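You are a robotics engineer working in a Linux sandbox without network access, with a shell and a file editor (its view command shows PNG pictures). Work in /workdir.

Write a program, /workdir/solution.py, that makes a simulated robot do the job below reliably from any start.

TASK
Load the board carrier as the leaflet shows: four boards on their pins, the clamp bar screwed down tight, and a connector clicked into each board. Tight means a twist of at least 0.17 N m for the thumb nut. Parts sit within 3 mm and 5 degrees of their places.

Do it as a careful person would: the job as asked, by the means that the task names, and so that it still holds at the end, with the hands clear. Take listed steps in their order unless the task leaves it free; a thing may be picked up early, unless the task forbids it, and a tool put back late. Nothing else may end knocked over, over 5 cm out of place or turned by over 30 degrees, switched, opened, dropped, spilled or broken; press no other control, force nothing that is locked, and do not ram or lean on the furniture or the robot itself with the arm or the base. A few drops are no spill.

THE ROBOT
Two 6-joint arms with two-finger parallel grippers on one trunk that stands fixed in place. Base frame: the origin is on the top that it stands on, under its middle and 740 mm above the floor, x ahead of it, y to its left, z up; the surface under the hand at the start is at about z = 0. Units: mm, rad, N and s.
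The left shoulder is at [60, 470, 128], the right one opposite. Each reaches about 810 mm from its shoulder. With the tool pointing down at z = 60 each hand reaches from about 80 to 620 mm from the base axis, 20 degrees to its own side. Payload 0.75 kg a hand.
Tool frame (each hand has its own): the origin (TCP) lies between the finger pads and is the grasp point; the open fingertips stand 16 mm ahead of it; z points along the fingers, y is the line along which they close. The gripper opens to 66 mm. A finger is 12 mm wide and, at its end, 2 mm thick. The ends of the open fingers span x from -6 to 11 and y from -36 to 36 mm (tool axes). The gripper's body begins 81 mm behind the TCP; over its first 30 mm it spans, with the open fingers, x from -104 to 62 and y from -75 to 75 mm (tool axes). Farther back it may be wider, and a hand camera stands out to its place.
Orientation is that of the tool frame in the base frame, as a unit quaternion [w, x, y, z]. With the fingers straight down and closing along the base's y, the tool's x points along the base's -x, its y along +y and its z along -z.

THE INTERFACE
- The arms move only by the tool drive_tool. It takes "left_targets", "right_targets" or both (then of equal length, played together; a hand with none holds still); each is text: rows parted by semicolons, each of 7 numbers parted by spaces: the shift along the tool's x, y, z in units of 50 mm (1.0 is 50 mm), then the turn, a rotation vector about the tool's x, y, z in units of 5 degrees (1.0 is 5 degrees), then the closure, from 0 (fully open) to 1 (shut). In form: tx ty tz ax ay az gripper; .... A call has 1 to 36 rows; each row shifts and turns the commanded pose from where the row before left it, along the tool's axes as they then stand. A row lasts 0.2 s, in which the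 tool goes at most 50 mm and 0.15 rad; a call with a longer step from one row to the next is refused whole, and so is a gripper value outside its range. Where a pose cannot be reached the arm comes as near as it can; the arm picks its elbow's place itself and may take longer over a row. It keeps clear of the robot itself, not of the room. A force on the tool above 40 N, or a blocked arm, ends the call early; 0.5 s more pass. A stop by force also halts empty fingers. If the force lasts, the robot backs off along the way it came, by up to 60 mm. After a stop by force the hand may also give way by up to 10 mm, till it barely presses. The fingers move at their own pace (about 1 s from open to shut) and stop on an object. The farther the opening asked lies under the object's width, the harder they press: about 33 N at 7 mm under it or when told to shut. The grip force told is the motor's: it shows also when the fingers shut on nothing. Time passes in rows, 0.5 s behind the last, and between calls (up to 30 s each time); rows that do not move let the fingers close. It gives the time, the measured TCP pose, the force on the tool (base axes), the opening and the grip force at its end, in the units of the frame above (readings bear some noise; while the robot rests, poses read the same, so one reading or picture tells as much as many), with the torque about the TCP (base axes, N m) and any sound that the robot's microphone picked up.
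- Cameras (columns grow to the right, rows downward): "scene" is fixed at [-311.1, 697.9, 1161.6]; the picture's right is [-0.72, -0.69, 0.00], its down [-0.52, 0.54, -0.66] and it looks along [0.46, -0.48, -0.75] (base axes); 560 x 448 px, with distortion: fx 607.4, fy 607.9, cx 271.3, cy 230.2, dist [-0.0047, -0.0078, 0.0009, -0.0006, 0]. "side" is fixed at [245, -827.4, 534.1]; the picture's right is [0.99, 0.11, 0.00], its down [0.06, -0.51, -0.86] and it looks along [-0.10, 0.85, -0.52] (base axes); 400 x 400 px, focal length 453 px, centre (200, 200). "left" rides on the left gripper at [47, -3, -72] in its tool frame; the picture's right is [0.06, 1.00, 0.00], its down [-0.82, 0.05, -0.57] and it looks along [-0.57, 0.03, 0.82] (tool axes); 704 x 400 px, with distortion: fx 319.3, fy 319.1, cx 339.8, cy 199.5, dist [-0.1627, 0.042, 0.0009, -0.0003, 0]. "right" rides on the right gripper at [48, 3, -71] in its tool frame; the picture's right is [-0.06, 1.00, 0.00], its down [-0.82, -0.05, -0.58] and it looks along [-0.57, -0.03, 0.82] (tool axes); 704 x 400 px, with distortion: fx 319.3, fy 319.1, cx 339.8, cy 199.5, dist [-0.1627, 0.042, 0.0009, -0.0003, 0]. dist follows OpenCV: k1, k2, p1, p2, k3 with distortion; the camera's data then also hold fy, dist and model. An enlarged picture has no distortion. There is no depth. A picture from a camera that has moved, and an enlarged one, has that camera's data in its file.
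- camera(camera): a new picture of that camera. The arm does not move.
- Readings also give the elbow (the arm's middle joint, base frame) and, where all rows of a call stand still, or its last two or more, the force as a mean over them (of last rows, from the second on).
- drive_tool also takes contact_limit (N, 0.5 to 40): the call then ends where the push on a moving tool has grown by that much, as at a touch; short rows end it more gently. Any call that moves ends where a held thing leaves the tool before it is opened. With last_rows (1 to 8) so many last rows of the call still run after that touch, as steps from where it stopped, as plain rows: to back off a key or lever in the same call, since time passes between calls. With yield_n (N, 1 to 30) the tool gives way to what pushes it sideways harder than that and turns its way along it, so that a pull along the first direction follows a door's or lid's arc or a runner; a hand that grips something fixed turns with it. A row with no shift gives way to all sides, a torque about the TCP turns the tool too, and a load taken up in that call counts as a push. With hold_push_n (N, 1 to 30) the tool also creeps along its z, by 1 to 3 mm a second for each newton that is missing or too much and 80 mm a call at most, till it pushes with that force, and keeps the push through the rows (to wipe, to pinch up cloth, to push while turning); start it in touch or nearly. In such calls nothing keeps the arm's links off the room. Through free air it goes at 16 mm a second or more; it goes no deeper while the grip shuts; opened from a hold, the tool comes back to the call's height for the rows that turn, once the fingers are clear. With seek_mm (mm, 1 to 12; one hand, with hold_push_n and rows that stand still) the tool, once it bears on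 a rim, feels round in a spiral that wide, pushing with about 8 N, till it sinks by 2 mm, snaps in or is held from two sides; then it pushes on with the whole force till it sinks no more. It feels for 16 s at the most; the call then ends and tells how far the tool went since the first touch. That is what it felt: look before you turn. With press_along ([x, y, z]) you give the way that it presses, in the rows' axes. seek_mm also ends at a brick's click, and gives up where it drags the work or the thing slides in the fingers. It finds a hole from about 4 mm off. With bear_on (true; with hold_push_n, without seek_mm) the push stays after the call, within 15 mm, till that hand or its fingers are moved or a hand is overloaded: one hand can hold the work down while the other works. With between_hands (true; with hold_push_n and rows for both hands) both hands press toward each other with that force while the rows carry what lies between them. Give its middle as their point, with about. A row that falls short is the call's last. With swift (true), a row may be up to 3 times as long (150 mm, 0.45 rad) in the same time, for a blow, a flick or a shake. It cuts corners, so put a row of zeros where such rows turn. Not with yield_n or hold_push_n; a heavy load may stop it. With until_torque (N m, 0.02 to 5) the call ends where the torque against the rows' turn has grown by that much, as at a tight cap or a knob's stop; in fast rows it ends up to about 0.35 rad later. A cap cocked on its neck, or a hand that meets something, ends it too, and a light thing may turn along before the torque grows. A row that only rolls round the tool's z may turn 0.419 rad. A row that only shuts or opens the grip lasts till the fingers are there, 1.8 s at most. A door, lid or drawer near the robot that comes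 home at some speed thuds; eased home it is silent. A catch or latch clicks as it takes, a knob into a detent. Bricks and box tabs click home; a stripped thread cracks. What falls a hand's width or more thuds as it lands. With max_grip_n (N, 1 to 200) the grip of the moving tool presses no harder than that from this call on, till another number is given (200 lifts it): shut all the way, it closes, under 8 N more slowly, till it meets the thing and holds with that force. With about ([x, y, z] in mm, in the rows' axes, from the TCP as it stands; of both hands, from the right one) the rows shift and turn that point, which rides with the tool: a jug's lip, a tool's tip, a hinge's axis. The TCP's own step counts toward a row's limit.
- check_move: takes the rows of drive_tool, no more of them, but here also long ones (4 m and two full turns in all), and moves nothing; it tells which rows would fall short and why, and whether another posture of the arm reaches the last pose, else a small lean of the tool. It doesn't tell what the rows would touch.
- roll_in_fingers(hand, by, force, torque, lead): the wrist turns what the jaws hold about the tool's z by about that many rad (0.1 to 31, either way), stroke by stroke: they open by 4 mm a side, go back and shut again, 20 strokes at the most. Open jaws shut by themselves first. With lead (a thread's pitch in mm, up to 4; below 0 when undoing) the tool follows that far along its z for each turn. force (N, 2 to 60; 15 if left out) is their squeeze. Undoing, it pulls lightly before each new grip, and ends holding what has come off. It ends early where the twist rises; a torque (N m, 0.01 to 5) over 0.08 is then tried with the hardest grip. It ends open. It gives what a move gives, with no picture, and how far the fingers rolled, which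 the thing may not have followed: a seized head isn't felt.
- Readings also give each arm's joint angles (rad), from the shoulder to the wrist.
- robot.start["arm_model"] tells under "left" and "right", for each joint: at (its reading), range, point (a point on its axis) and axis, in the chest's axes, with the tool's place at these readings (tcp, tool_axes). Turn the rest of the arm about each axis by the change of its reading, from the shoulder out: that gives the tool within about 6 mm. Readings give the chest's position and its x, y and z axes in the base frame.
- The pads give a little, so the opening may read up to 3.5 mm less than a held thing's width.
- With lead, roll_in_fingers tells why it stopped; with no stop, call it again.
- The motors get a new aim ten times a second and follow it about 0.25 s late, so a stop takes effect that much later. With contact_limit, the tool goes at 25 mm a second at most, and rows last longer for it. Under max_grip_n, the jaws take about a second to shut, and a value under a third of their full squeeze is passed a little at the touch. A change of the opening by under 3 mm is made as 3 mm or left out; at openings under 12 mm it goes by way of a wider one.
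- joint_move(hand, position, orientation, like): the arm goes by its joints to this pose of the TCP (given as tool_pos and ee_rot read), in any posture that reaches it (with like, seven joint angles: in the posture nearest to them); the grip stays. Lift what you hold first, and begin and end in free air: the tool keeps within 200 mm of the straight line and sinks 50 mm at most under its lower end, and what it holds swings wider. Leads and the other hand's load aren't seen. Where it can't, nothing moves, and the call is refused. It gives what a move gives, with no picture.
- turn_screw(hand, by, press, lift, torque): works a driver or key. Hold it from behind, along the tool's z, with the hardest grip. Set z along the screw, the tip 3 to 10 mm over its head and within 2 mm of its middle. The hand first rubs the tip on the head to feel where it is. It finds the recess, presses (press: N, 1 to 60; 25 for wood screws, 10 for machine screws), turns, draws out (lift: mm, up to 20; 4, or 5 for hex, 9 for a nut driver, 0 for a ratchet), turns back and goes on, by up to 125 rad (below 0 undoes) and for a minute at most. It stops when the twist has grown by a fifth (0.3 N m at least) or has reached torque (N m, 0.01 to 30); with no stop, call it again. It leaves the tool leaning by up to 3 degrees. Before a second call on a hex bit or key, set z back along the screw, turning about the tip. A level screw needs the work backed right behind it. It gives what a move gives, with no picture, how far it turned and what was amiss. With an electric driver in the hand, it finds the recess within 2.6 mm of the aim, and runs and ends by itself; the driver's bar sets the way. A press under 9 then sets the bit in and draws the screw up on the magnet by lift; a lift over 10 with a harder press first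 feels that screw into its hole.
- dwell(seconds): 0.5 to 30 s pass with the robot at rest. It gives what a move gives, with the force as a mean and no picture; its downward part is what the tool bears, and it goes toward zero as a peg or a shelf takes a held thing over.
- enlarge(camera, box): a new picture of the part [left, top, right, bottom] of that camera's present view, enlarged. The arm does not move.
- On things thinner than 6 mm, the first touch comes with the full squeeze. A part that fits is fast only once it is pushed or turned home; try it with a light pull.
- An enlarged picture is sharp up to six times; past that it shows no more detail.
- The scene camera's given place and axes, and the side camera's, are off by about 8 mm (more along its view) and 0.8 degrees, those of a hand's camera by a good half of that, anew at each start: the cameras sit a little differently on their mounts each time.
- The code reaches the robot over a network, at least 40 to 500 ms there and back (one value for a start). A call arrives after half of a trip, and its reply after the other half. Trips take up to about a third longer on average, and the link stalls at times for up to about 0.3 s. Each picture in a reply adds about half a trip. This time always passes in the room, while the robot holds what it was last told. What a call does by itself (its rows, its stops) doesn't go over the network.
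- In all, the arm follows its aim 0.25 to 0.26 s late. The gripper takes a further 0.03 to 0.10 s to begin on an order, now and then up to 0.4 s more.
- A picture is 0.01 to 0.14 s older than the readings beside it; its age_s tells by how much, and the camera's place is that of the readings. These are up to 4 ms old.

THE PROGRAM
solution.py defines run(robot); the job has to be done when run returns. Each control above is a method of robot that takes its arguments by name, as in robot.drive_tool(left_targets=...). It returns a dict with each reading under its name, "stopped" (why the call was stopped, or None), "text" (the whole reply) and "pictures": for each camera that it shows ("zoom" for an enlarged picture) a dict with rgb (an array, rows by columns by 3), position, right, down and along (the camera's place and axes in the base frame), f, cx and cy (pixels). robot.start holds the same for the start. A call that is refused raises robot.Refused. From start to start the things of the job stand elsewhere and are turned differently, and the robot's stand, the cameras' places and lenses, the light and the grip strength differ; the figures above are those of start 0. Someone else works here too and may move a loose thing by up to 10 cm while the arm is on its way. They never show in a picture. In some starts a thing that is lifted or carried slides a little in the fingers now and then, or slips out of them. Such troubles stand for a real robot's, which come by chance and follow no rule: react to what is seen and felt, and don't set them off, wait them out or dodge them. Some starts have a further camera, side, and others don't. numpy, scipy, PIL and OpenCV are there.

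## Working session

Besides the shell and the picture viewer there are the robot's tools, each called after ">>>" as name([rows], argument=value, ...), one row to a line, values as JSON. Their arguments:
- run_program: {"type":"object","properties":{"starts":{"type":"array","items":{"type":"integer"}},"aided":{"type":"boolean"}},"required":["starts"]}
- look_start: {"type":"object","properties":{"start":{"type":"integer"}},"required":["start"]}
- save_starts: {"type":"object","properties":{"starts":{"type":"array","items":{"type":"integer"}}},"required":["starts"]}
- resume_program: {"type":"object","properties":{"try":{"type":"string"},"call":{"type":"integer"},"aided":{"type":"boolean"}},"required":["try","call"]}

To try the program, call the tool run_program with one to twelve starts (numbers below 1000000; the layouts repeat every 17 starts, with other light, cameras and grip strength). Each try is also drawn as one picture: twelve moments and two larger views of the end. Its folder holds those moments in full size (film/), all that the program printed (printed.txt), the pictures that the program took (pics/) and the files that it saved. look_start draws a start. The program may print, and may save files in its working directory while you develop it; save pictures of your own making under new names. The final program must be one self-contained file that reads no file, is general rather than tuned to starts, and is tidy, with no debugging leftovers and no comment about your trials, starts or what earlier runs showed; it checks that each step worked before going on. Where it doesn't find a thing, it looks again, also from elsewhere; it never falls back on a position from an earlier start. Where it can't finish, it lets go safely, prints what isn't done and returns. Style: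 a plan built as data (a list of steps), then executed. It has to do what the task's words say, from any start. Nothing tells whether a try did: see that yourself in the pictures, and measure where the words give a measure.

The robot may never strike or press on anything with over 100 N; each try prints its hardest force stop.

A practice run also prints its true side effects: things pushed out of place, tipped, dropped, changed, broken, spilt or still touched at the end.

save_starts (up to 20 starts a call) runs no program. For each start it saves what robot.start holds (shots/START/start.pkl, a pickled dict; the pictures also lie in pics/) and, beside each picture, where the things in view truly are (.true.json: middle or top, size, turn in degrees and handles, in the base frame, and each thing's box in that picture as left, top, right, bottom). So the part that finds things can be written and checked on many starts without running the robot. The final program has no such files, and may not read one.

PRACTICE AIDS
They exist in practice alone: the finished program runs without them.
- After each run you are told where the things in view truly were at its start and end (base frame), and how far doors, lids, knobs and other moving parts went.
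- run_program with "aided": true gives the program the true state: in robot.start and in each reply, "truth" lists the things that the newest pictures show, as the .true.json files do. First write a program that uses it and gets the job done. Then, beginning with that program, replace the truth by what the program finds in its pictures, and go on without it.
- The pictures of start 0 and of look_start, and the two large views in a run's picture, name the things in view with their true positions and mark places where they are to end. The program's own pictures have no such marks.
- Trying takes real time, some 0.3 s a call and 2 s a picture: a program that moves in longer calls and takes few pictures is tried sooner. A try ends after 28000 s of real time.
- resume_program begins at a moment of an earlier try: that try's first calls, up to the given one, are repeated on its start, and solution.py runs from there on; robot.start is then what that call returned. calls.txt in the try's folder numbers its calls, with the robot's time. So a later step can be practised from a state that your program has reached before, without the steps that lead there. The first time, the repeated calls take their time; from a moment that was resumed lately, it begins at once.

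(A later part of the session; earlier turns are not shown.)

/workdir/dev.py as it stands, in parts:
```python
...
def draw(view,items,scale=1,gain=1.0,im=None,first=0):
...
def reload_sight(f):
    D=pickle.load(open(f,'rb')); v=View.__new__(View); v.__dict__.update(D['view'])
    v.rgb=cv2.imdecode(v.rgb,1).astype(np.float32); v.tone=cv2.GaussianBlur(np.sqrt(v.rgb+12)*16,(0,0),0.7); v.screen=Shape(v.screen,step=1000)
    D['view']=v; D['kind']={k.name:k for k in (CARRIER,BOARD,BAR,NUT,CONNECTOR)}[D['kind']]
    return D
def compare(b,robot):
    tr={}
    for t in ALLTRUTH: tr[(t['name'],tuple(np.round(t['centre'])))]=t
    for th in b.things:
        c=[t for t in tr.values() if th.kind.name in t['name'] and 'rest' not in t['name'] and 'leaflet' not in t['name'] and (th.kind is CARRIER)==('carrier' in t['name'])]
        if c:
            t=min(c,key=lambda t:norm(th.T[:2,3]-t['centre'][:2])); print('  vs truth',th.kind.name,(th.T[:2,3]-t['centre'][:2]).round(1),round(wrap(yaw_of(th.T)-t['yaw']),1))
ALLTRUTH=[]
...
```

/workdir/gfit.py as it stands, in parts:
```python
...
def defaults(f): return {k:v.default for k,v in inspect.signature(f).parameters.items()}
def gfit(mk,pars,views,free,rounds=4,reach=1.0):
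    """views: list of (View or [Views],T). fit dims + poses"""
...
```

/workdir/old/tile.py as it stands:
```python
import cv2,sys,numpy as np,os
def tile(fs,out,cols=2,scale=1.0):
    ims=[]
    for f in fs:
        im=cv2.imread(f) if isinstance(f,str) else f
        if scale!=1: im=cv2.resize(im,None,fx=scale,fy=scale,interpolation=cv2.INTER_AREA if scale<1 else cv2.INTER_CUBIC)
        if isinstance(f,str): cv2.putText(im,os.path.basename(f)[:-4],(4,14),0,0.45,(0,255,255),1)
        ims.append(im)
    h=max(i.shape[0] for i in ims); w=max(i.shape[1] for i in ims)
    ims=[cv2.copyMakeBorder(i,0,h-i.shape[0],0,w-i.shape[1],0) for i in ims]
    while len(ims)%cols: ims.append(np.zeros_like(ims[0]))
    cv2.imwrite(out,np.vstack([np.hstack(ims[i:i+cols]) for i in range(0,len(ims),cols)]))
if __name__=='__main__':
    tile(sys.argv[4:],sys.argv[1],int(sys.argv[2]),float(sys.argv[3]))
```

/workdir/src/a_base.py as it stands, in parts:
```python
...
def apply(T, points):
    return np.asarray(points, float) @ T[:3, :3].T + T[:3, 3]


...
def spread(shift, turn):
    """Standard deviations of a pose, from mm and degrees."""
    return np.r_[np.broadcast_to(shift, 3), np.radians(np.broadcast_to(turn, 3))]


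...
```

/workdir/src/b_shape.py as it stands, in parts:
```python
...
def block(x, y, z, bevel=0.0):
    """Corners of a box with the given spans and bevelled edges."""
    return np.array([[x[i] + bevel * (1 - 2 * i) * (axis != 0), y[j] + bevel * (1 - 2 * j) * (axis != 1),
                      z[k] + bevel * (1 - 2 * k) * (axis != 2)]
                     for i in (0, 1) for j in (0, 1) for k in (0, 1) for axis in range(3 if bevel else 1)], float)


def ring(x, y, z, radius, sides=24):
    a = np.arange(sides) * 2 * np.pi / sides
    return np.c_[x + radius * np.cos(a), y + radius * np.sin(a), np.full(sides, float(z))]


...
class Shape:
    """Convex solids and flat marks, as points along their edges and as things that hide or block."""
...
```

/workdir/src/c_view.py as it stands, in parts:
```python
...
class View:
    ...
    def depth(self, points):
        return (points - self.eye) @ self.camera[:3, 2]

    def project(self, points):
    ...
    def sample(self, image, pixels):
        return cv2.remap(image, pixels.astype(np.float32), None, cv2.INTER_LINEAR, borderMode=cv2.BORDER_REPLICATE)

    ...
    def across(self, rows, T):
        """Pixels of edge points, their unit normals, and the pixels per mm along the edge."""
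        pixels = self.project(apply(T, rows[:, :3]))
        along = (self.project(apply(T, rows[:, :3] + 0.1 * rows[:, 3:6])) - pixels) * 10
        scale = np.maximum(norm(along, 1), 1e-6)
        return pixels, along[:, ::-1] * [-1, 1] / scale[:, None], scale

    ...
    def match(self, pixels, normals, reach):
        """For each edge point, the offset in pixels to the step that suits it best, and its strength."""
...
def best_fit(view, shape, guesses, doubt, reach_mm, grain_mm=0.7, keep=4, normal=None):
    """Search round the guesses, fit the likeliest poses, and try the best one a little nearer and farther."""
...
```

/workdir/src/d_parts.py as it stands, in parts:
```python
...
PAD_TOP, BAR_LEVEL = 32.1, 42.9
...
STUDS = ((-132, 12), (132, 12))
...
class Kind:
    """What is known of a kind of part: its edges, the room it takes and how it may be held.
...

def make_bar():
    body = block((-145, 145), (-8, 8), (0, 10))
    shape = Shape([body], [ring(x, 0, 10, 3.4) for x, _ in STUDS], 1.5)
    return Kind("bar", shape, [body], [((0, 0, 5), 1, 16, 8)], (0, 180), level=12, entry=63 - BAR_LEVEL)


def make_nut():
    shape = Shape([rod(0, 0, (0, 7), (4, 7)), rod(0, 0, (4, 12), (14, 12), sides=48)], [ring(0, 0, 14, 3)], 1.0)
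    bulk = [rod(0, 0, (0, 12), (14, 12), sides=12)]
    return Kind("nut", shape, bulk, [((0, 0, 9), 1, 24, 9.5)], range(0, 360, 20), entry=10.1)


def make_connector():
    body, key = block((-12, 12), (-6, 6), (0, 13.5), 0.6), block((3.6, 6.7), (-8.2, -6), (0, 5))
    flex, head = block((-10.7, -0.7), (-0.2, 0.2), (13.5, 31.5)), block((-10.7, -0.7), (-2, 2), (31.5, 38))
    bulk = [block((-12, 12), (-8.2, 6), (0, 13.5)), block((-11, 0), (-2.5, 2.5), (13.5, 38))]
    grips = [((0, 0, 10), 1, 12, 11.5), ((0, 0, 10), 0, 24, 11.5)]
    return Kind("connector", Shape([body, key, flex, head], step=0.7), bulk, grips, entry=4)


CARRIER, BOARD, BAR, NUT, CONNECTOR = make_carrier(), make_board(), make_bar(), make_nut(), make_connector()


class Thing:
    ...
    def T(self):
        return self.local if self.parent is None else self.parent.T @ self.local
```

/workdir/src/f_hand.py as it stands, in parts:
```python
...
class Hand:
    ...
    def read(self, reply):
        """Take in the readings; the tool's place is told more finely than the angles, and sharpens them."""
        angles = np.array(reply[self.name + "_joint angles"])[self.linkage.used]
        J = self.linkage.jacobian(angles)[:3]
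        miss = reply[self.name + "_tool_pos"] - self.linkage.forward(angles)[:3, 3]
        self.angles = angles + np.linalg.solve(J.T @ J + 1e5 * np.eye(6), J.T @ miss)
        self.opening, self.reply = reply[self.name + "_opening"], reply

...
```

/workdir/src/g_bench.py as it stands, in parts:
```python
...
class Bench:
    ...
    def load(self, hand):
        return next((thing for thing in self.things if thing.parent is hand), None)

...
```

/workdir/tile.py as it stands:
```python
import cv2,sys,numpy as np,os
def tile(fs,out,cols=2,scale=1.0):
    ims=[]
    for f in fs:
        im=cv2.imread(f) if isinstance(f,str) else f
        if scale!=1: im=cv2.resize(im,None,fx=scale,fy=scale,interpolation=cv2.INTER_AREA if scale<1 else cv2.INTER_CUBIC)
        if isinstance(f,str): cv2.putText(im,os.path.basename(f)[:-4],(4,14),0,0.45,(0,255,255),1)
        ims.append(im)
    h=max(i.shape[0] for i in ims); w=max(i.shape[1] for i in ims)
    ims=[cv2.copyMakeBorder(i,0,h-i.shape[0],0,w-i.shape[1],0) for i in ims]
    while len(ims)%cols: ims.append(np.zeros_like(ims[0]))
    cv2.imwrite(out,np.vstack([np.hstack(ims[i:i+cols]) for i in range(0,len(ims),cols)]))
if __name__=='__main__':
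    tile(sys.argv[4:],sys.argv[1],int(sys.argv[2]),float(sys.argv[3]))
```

```bash
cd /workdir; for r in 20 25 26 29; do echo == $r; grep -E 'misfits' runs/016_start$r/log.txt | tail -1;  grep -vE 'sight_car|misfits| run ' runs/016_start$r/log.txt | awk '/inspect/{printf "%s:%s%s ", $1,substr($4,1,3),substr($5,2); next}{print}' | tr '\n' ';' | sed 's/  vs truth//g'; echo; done
```

```text
== 20
   misfits [1.7 0.6 0.9 0.8 0.8 0.9 0.5 0.5]
[[ 0.2  -0.38  0.38  0.29 -2.29 -2.    0.22 -0.07  0.  ]; [-0.63 -0.2   0.65  0.38 -0.04 -0.67 -0.05 -0.23  0.  ]];[(0.94, array([520.,  12.]), 0), (0.71, array([529., 658.]), -6)];16:boa=0.71 17:boa=0.66 18:boa=0.72 19:boa=0.61 20:bar=0.69 21:nut=0.76 22:con=0.17 23:nut=0.75 24:con=0.17 25:nut=0.20 26:con=0.54 27:nut=0.24 28:con=0.62 29:nut=0.15 30:con=0.61 31:nut=0.19 32:con=0.50 33:nut=0.18 34:con=0.51 35:nut=0.15 36:con=0.18 37:nut=0.15 38:con=0.19 39:nut=0.15 40:con=0.14 41:nut=0.19 42:con=0.23 43:nut=0.19 44:con=0.17 missing ['connector'] 225.7666220664978; carrier [ 4.6 -2. ] -0.7; board [ 5.4 -1.1] -0.1; board [ 5.2 -1.6] -0.1; board [ 5.3 -1.7] -0.1; board [ 5. -2.] -0.1; bar [ 4.3 -3.2] -180.0; nut [-2.8 -4.3] -60.5; nut [ 3.7 -0.9] 26.9; connector [ 0.4 -1.8] 0.1; connector [ 0.3 -4.7] -0.8; connector [ 0.8 -2. ] 0.1;
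== 25
   misfits [0.7 1.2 0.7 0.6 0.6 0.5 0.3 0.4]
[[ 1.06  0.71  0.03 -2.03 -0.18 -1.39  0.12 -0.06  0.  ]; [ 0.28 -0.14  0.21  0.19  1.16  0.11 -0.05 -0.08  0.  ]];[(0.92, array([ 520., -118.]), 0), (0.82, array([508., 564.]), 0)];16:boa=0.62 17:boa=0.59 18:boa=0.65 19:boa=0.29 20:boa=0.53 21:bar=0.69 22:nut=0.64 23:con=0.16 24:nut=0.68 25:con=0.16 26:nut=0.23 27:con=0.48 28:nut=0.15 29:con=0.51 30:nut=0.16 31:con=0.50 32:nut=0.14 33:con=0.46 34:nut=0.15 35:con=0.56 36:nut=0.02 37:con=0.07 38:nut=0.12 39:con=0.15 40:nut=0.11 41:con=0.22 42:nut=0.12 43:con=0.20 44:nut=0.10 45:con=0.24 46:nut=0.10 47:con=0.18 48:nut=0.12 49:con=0.27 50:nut=0.18 51:con=0.32 52:nut=0.12 53:con=0.32 54:nut=0.12 55:con=0.21 56:nut=0.10 57:con=0.16 missing ['connector'] 225.95071649551392; carrier [-6.2  0.4] -0.5; board [-4.5  0.4] -0.3; board [-4.1 -0.7] -0.4; board [-3.  -0.2] -0.3; board [-3.  -0.3] -0.4; bar [-5.7  1. ] 179.2; nut [-4.7  1.6] -31.8; nut [-7.4  2.1] -162.6; connector [-3.2  2.4] -0.4; connector [-4.3  2.7] -1.1; connector [-4.2  0.9] -1.1;
== 26
   misfits [0.4 1.3 1.1 0.4 0.1 0.9 0.5 0.4]
[[ 1.6   0.71 -0.61 -4.17 -0.71  5.14  0.14 -0.1   0.  ]; [ 0.45  0.31  0.18 -2.54  0.13  0.62 -0.14 -0.26  0.  ]];[(0.95, array([ 510., -226.]), 0), (0.88, array([514., 468.]), 0)];16:boa=0.59 17:boa=0.66 18:boa=0.66 19:boa=0.65 20:bar=0.89 21:nut=0.62 22:con=0.15 23:nut=0.73 24:con=0.16 25:nut=0.25 26:con=0.57 27:nut=0.19 28:con=0.51 29:nut=0.20 30:con=0.48 31:nut=0.14 32:con=0.52 33:nut=0.18 34:con=0.46 35:nut=0.05 36:con=0.16 37:nut=0.18 38:con=0.22 39:nut=0.23 40:con=0.23 41:nut=0.14 42:con=0.13 43:nut=0.17 44:con=0.22 45:nut=0.22 46:con=0.40 47:nut=0.20 48:con=0.50 49:nut=0.19 50:con=0.21 51:nut=0.20 52:con=0.48 missing ['connector'] 247.09363055229187; carrier [ 0.3 -1. ] 0.2; board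 [ 1.2 -2.6] -0.1; board [ 3.  -1.3] 0.0; board [ 2.1 -2.4] -0.2; board [ 1.9 -1.5] 0.0; bar [ 3.9 -6.8] 179.7; nut [-3.7 -2.6] -92.2; nut [-4.  -4.5] 138.8; connector [ 0.  -2.6] -0.1; connector [-0.2 -3.7] 0.1;
== 29
   misfits [0.6 0.3 0.4 0.4 0.9 0.4 0.5 0.8]
[[ 0.13 -0.41  1.05 -0.73  1.79 -2.65  0.17 -0.19  0.  ]; [-0.61 -0.37  0.63  3.7   0.65  0.55 -0.22 -0.25  0.  ]];[(0.94, array([444., -52.]), 0), (0.74, array([438., 660.]), 6)];16:boa=0.57 17:boa=0.66 18:boa=0.63 19:boa=0.23 20:boa=0.26 21:bar=0.69 22:nut=0.58 23:con=0.16 24:nut=0.14 25:con=0.67 26:nut=0.27 27:con=0.58 28:nut=0.19 29:con=0.58 30:nut=0.26 31:con=0.50 32:nut=0.17 33:con=0.69 34:nut=0.64 35:con=0.17 missing ['board'] 199.5449607372284; carrier [-5.2  3.9] 0.9; board [-8.8  4.4] 0.8; board [-9.9  3.9] 0.8; board [-8.5  4.5] 0.9; bar [-6.9  3.6] -179.5; nut [-7.3  5.2] 38.7; connector [-6.7  5.3] 0.2; connector [-5.9  5.1] 0.3; connector [-5.1  4.3] 0.6; connector [-4.5  5.4] 1.1; nut [-5.3  1.8] -145.8;
```

```bash
cd /workdir && cat gfit.py | head -50; grep ' run ' runs/016_start2[59]/log.txt | cut -c1-110; cat > t2.py <<'E'
from dev import *
ims=[]
for r in ('016_start25','016_start29'):
    for f in sorted(glob.glob(f'runs/{r}/o/*.pkl')):
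        D=pickle.load(open(f,'rb'))
        if D['who']=='run' and D['kind'] in('connector','nut'):
            D=reload_sight(f); im=np.clip(D['view'].rgb[:,:,::-1],0,255).astype(np.uint8)[:,130:580].copy(); cv2.putText(im,r[-2:]+f[-7:-4],(4,14),0,0.5,(0,255,255),1); ims.append(im)
tile(ims[:12],'v/a.png',4,0.9)
E
python3 t2.py
```

```text
from dev import *
from scipy.spatial import cKDTree
import inspect
def defaults(f): return {k:v.default for k,v in inspect.signature(f).parameters.items()}
def gfit(mk,pars,views,free,rounds=4,reach=1.0):
    """views: list of (View or [Views],T). fit dims + poses"""
    pars=dict(pars); Ts=[T for _,T in views]
    for it in range(rounds):
        sh=mk(**pars); D=[]
        for n in free:
            s2=mk(**{**pars,n:pars[n]+1e-3})
            key=lambda r:np.c_[r[:,:3],np.abs(r[:,3:6])*0.3]
            d,i=cKDTree(key(s2.rows)).query(key(sh.rows)); dd=(s2.rows[i,:3]-sh.rows[:,:3])/1e-3; dd[d>0.02]=0; D.append(dd)
        tree=cKDTree(sh.rows[:,:3])
        H=np.eye(len(free))*0.5; g=np.zeros(len(free)); fs=[]
        for k,(vs,_) in enumerate(views):
            vs=vs if isinstance(vs,list) else [vs]
            f=fit_edges(vs,sh,Ts[k],np.diag(spread(10,5)**2),reach_mm=(reach,0.7*reach,0.5,0.4) if it==0 else (0.6,0.4,0.4)); Ts[k]=T=f.T; fs.append(round(float(f.found),2))
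            parts=[]
            for v in vs:
                rows=v.edges(sh,T)
                if len(rows)<4: continue
                idx=tree.query(rows[:,:3])[1]; pts=apply(T,rows[:,:3]); per=v.focal[0]/np.median(pts[:,2])
                px,nr,sc,off,pw=v.match(rows,T,max(2,int(per*(0.9 if it<rounds-2 else 0.5))))
                sl=np.stack([((v.project(pts+0.1*T[:3,a])-px)*nr).sum(1)*10 for a in range(3)],1)
                sg=np.hypot(0.35,0.06*per); w=pw**2/(pw**2+36)*rows[:,6]/sg**2/(1+(off/(3*sg))**2)**2
                parts.append(np.c_[sl,np.cross(rows[:,:3],sl),off,w,np.stack([(sl*d[idx]).sum(1) for d in D],1)])
            a=np.vstack(parts); J,off,w,G=a[:,:6],a[:,6],a[:,7],a[:,8:]
            A=J.T@(J*w[:,None])+np.eye(6)*1e-3; B=J.T@(G*w[:,None])
            H+=G.T@(G*w[:,None])-B.T@np.linalg.solve(A,B); g+=G.T@(w*off)-B.T@np.linalg.solve(A,J.T@(w*off))
        st=np.linalg.solve(H,g)
        for n,s in zip(free,st): pars[n]+=s
    print(' '.join('%s=%.2f'%(n,pars[n])+('(%.2f)'%s if s>.05 else '') for n,s in zip(free,np.sqrt(np.diag(np.linalg.inv(H))))),fs)
    return pars,Ts
runs/016_start25/log.txt: 58 run r nut f=0.72 L=127 at [ 376.5 -506.5    3. ] yaw -0.4 tilt 0.5 d [ 0.2  0.9  
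runs/016_start25/log.txt: 59 run r nut f=0.58 L=130 at [ 375.5 -507.7    3.6] yaw -0.9 tilt 0.4 d [-0.7 -0.3  
runs/016_start25/log.txt: 60 run r nut f=0.74 L=130 at [ 376.9 -509.4    3.1] yaw -0.8 tilt 0.3 d [ 0.6 -2.   
runs/016_start25/log.txt: 61 run r conne f=0.52 L=286 at [ 498.  -444.6    2.6] yaw 146.4 tilt 0.5 d [-1.8 -0.
runs/016_start25/log.txt: 62 run r conne f=0.56 L=277 at [ 498.9 -444.9    1.9] yaw 146.4 tilt 1.1 d [-0.9 -0.
runs/016_start25/log.txt: 63 run r conne f=0.56 L=298 at [ 498.2 -445.2    1.2] yaw 146.0 tilt 0.9 d [-1.6 -0.
runs/016_start25/log.txt: 64 run r conne f=0.48 L=305 at [ 470.  -212.5    1. ] yaw -115.2 tilt 2.1 d [ 0.3 -0
runs/016_start25/log.txt: 65 run r conne f=0.58 L=255 at [ 467.3 -215.7    2.9] yaw -114.2 tilt 2.5 d [-2.4 -3
runs/016_start25/log.txt: 66 run r bar f=0.73 L=173 at [ 326.4 -224.8   10.6] yaw 69.0 tilt 4.3 d [ 0.2 -2.8 -
runs/016_start25/log.txt: 67 run r bar f=0.79 L=154 at [ 324.3 -220.6   11.7] yaw 69.1 tilt 2.0 d [-1.9  1.4 -
runs/016_start25/log.txt: 68 run r bar f=0.86 L=203 at [ 320.5 -220.6    9.9] yaw 70.0 tilt 4.9 d [-5.8  1.4 -
runs/016_start29/log.txt: 36 run r nut f=0.74 L=127 at [ 423.3 -334.9    1.5] yaw -0.9 tilt 0.5 d [-1.4 -0.2  
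runs/016_start29/log.txt: 37 run r nut f=0.71 L=122 at [ 426.5 -335.4    1.2] yaw -0.9 tilt 0.4 d [ 1.8 -0.6  
runs/016_start29/log.txt: 38 run l bar f=0.76 L=222 at [392.    7.4   6.6] yaw 86.3 tilt 5.2 d [ 3.9 -1.2 -5.4
runs/016_start29/log.txt: 39 run l bar f=0.77 L=195 at [389.4  10.5   9. ] yaw 86.4 tilt 4.9 d [ 1.3  1.8 -3. 
runs/016_start29/log.txt: 40 run l bar f=0.77 L=131 at [388.5   9.6  10.6] yaw 87.4 tilt 2.7 d [ 0.4  0.9 -1.4
```

View /workdir/v/a.png

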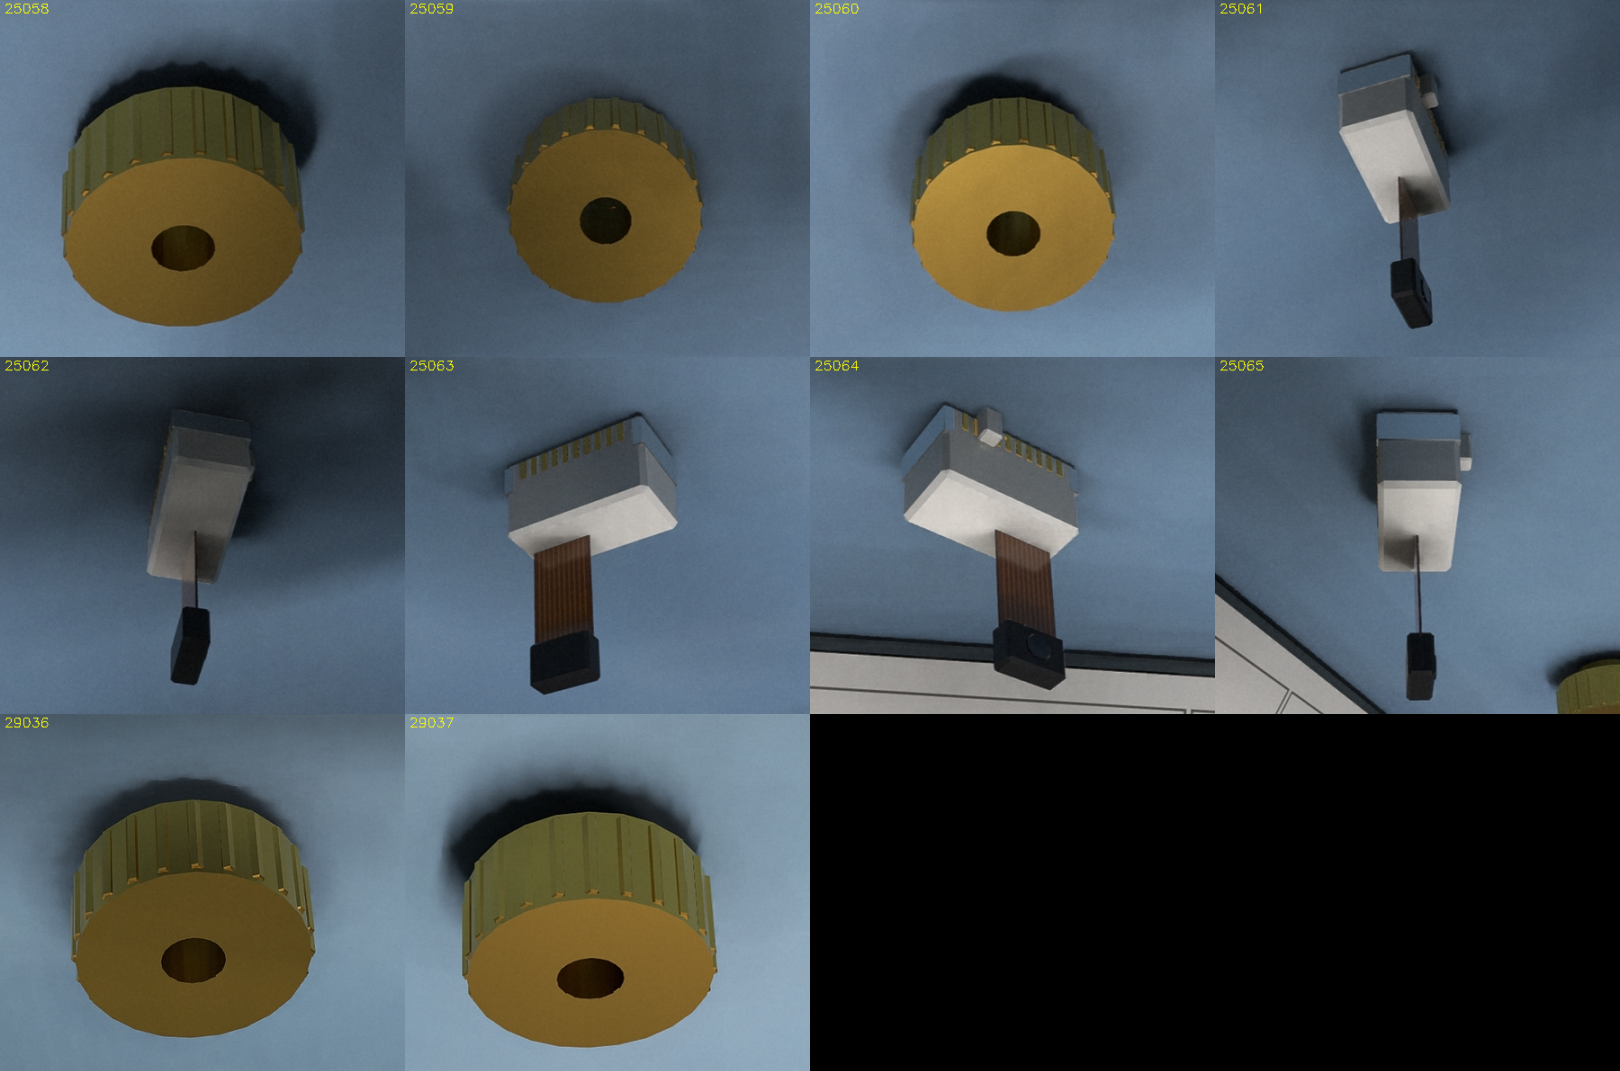

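```bash
cd /workdir && python3 - <<'E'
s=open('gfit.py').read()
s=s.replace("np.diag(spread(10,5)**2)","spread(10,5)").replace("per=v.focal[0]/np.median(pts[:,2])","per=v.focal[0]/np.median(v.depth(pts))")
s=s.replace("px,nr,sc,off,pw=v.match(rows,T,max(2,int(per*(0.9 if it<rounds-2 else 0.5))))","px,nr,sc=v.across(rows,T); off,pw=v.match(px,nr,max(2,int(per*(0.9 if it<rounds-2 else 0.5))))")
open('gfit.py','w').write(s)
E
cat > t2.py <<'E'
from gfit import *
V={'nut':[],'connector':[],'bar':[]}
for f in sorted(glob.glob(f'runs/016_*/o/*.pkl')):
    D=pickle.load(open(f,'rb'))
    if D['kind'] in V and D['found']>0.45 and (D['who']=='run' or D['kind']=='bar'): D=reload_sight(f); V[D['kind'].name].append((D['view'],D['T']))
def nut(r=12,h=14,lo=4,hole=3.2): return Shape([rod(0,0,(lo,r),(h,r),sides=48)],[ring(0,0,h,hole)],1.0)
p,Ts=gfit(nut,defaults(nut),V['nut'],['lo','hole'],5); print([round(T[2,3],1) for T in Ts])
ims=[draw(v,[(nut(**p),T)])[:,130:580] for (v,_),T in list(zip(V['nut'],Ts))[3:5]]
def con(w=12,d=6,lo=0,h=13.9,bv=0.6,k0=3.6,k1=6.7,ky=8,kl=0.5,kh=5,f0=-10.7,f1=-0.7,ft=0.15,h0=-11,h1=0,hd=1.5,hl=31,hh=38,pl=6,px=12.15,py=5.6):
    return Shape([block((-w,w),(-d,d),(lo,h),bv),block((k0,k1),(-ky,-5.5),(kl,kh)),block((f0,f1),(-ft,ft),(13,hl+1)),block((h0,h1),(-hd,hd),(hl,hh)),block((-px,px),(-py,py),(0.3,pl))],step=0.7)
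p=defaults(con); free=[k for k in p if k not in('w','lo')]
p,Ts=gfit(con,p,V['connector'],free,6,1.2); p,Ts=gfit(con,p,[(v,T) for (v,_),T in zip(V['connector'],Ts)],free,4,0.7); print([round(T[2,3],1) for T in Ts])
ims+=[draw(v,[(con(**p),T)])[:,130:580] for (v,_),T in list(zip(V['connector'],Ts))[4:10]]
def bar(l=145,w=8,h=10,r=3.4,x=132): return Shape([block((-l,l),(-w,w),(0,h))],[ring(s*x,0,h,r) for s in(-1,1)],1.5)
p,Ts=gfit(bar,defaults(bar),V['bar'],['h','r','x'],5); print([round(T[2,3],1) for T in Ts])
ims+=[draw(v,[(bar(**p),T)])[:,130:580] for (v,_),T in list(zip(V['bar'],Ts))[4:8]]
tile(ims,'v/a.png',4,0.9)
E
python3 t2.py
```

```text
lo=4.06 hole=3.27 [0.83, 0.75, 0.81, 0.85, 0.73, 0.86, 0.88, 0.7, 0.79, 0.87, 0.8]
[np.float64(1.6), np.float64(1.5), np.float64(1.2), np.float64(3.2), np.float64(3.7), np.float64(3.4), np.float64(-0.1), np.float64(0.5), np.float64(-0.7), np.float64(1.6), np.float64(1.4)]
d=6.03 h=14.06 bv=0.82 k0=3.55 k1=6.51 ky=8.26 kl=0.16(0.07) kh=4.73(0.06) f0=-10.51 f1=-0.44 ft=0.00 h0=-10.19 h1=-0.23 hd=1.74 hl=31.26(0.05) hh=37.75(0.05) pl=5.71 px=12.03 py=5.62 [0.66, 0.59, 0.66, 0.66, 0.64]
d=6.03 h=14.04 bv=0.82 k0=3.55 k1=6.46 ky=8.30 kl=0.12(0.07) kh=4.67(0.05) f0=-10.52 f1=-0.44 ft=0.00 h0=-10.20 h1=-0.50 hd=1.74 hl=31.26(0.05) hh=37.71(0.05) pl=5.79 px=12.11 py=5.62 [0.66, 0.59, 0.69, 0.67, 0.66]
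[np.float64(2.3), np.float64(2.6), np.float64(2.6), np.float64(2.3), np.float64(2.4)]
h=8.29 r=3.50 x=131.95 [0.91, 0.76, 0.95, 0.97, 0.93, 0.92, 0.85, 0.94, 0.89, 0.94, 0.93, 0.94, 0.91, 0.85, 0.89]
[np.float64(13.7), np.float64(16.2), np.float64(16.4), np.float64(16.3), np.float64(14.3), np.float64(13.5), np.float64(14.7), np.float64(14.1), np.float64(14.8), np.float64(14.1), np.float64(13.2), np.float64(13.9), np.float64(12.7), np.float64(12.3), np.float64(13.8)]
```

View /workdir/v/a.png

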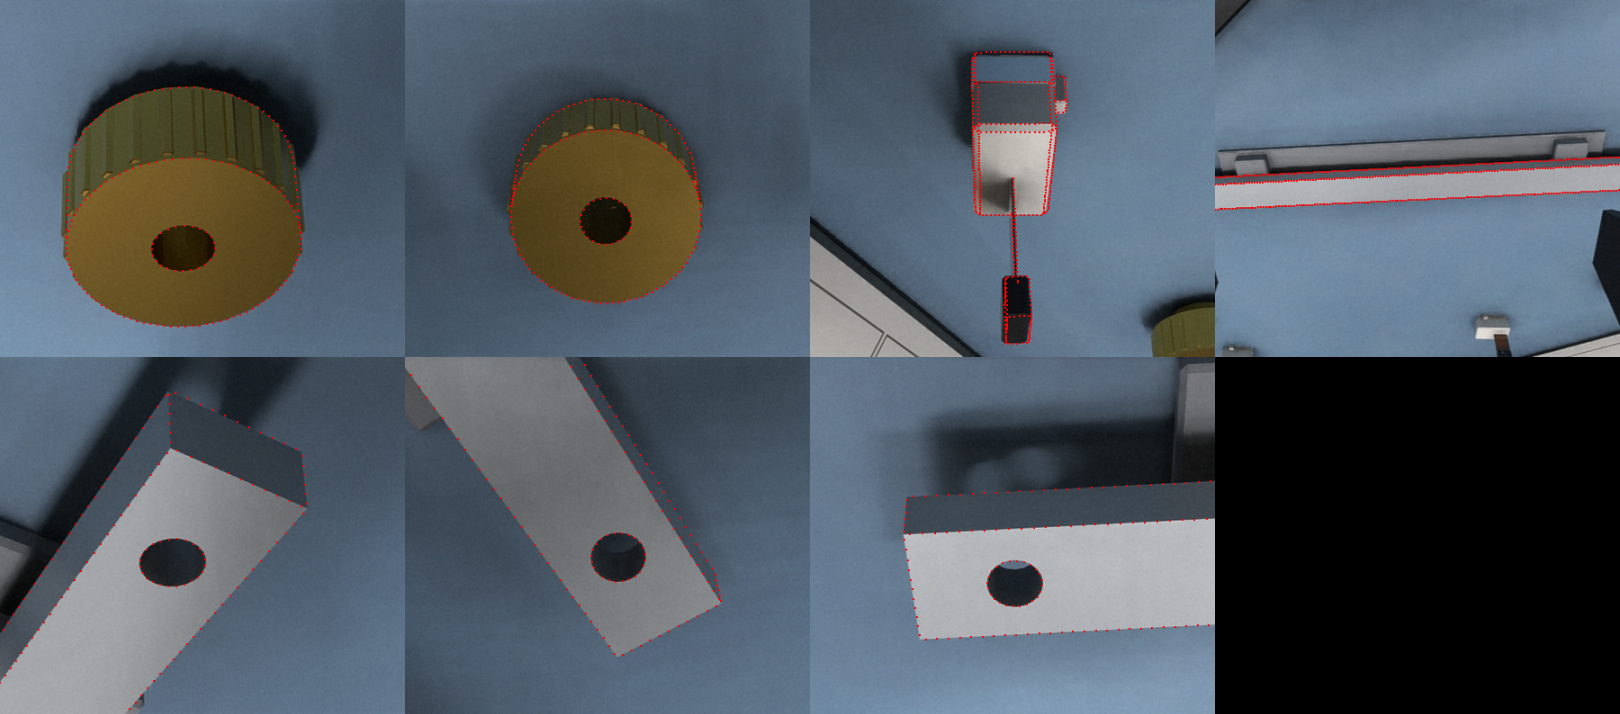

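```bash
cd /workdir && python3 - <<'E'
s=open('src/d_parts.py').read()
a=s.index('def make_bar'); b=s.index('CARRIER, BOARD, BAR')
s=s[:a]+'''def make_bar():
    body = block((-145, 145), (-8, 8), (2, 10))
    shape = Shape([body], [ring(x, 0, 10, 3.5) for x, _ in STUDS], 1.5)
    return Kind("bar", shape, [body], [((0, 0, 6), 1, 16, 8)], (0, 180), level=12, entry=61 - BAR_LEVEL)


def make_nut():
    body = rod(0, 0, (4, 12), (14, 12), sides=48)
    bulk = [rod(0, 0, (0, 7), (4, 12), (14, 12), sides=12)]
    return Kind("nut", Shape([body], [ring(0, 0, 14, 3.27)], 1.0), bulk, [((0, 0, 9), 1, 24, 9.5)],
                range(0, 360, 20), entry=10.1)


def make_connector():
    body, key = block((-12, 12), (-6, 6), (0, 14), 0.8), block((3.5, 6.5), (-8.3, -5.5), (0.1, 4.7))
    flex, head = block((-10.5, -0.5), (-0.1, 0.1), (13, 32)), block((-10.5, -0.5), (-1.75, 1.75), (31.3, 37.8))
    plates = block((-12.1, 12.1), (-5.6, 5.6), (0.3, 5.8))
    bulk = [block((-12, 12), (-6, 6), (0, 14)), key, block((-10.5, -0.5), (-2, 2), (14, 38))]
    grips = [((0, 0, 10), 1, 12, 11.5), ((0, 0, 10), 0, 24, 11.5)]
    return Kind("connector", Shape([body, key, flex, head, plates], step=0.7), bulk, grips, entry=4)


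'''+s[b:]
open('src/d_parts.py','w').write(s)
E
cat > t2.py <<'E'
from dev import *
ims=[]
for f in sorted(glob.glob(f'runs/016_*/o/*.pkl')):
    D=pickle.load(open(f,'rb'))
    if D['who']=='inspect' and D['kind']=='connector' and D['found']>0.3:
        D=reload_sight(f); v=D['view']; fit=best_fit(v,CONNECTOR.shape,D['guesses'],*D['a'],normal=UP,keep=6)
        px=v.project(apply(fit.T,[[[x,y,14] for x in (3,6,9) for y in (-3,0,3)]])); c=np.median(v.sample(v.rgb,px)[0],0); bg=np.median(v.rgb.reshape(-1,3),0); r,g,b=np.log((c+5)/(bg+5))
        print(f[14:],round(D['found'],2),round(fit.found,2),fit.T[:3,3].round(),c.round(),bg.round(),round(r-b,2),round(g,2))
        if '26' in f[:18] and int(f[-7:-4])>44: ims.append(draw(v,[(CONNECTOR.shape,fit.T)]))
ims+=[cv2.imread(f'runs/016_start29/o/0{k}.jpg') for k in (19,20)]+[cv2.imread('runs/016_start25/o/020.jpg')]
tile(ims,'v/a.png',3,0.7)
E
python3 t2.py
```

```text
20/o/026.pkl 0.54 0.6 [424. 627.   1.] [185. 148. 112.] [166. 213. 251.] 0.89 -0.36
20/o/028.pkl 0.62 0.73 [ 126. -262.   -1.] [183. 195. 195.] [ 98. 130. 154.] 0.37 0.39
20/o/030.pkl 0.61 0.62 [ 272. -246.    0.] [217. 230. 230.] [103. 136. 161.] 0.37 0.51
20/o/032.pkl 0.5 0.54 [479.   3.   2.] [255. 254. 255.] [160. 194. 216.] 0.29 0.26
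20/o/034.pkl 0.51 0.63 [ 136. -307.   -1.] [208. 221. 221.] [ 91. 120. 144.] 0.38 0.59
25/o/027.pkl 0.48 0.6 [414. 528.  -2.] [110.  89.  67.] [ 89. 119. 145.] 0.93 -0.28
25/o/029.pkl 0.51 0.53 [ 499. -445.    1.] [140. 137. 133.] [ 78.  96. 114.] 0.41 0.34
25/o/031.pkl 0.5 0.55 [ 469. -213.    2.] [173. 169. 164.] [ 84. 101. 119.] 0.39 0.5
25/o/033.pkl 0.46 0.53 [ 425. -407.    1.] [154. 152. 147.] [ 86. 105. 125.] 0.4 0.35
25/o/035.pkl 0.56 0.53 [ 373. -417.    2.] [203. 200. 193.] [106. 130. 154.] 0.41 0.42
25/o/051.pkl 0.32 0.23 [293. 479.  -2.] [59. 66. 68.] [73. 70. 77.] -0.08 -0.05
25/o/053.pkl 0.32 0.24 [ 397. -724.   -0.] [57. 58. 54.] [ 93. 114. 135.] 0.41 -0.64
26/o/026.pkl 0.57 0.63 [421. 430.   2.] [102.  73.  49.] [ 97. 113. 126.] 0.94 -0.41
26/o/028.pkl 0.51 0.55 [ 407. -360.   -0.] [189. 187. 176.] [ 98. 120. 139.] 0.4 0.43
26/o/030.pkl 0.48 0.57 [ 377. -453.   -0.] [218. 216. 207.] [104. 129. 148.] 0.39 0.5
26/o/032.pkl 0.52 0.55 [ 217. -394.    1.] [174. 173. 165.] [103. 126. 144.] 0.37 0.31
26/o/034.pkl 0.46 0.52 [ 289. -392.   -0.] [231. 229. 221.] [112. 138. 158.] 0.37 0.49
26/o/046.pkl 0.4 0.22 [302. -33.  -0.] [36. 71. 55.] [100. 122. 136.] -0.09 -0.51
26/o/048.pkl 0.5 0.55 [204.  82.  -1.] [34. 48. 36.] [121. 136. 143.] 0.13 -0.99
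26/o/052.pkl 0.48 0.42 [192. -20.  -0.] [46. 64. 53.] [117. 140. 155.] 0.16 -0.74
29/o/025.pkl 0.67 0.62 [ 353. -281.   -0.] [250. 242. 226.] [121. 145. 161.] 0.37 0.5
29/o/027.pkl 0.58 0.62 [135.  65.  -0.] [187. 178. 164.] [ 96. 111. 123.] 0.36 0.45
29/o/029.pkl 0.58 0.6 [ 324. -216.   -0.] [248. 239. 227.] [120. 143. 159.] 0.36 0.5
29/o/031.pkl 0.5 0.55 [354. 628.  -2.] [114.  83.  57.] [109. 128. 143.] 0.91 -0.41
29/o/033.pkl 0.69 0.65 [88. 14. -0.] [227. 217. 202.] [117. 136. 149.] 0.35 0.45
```

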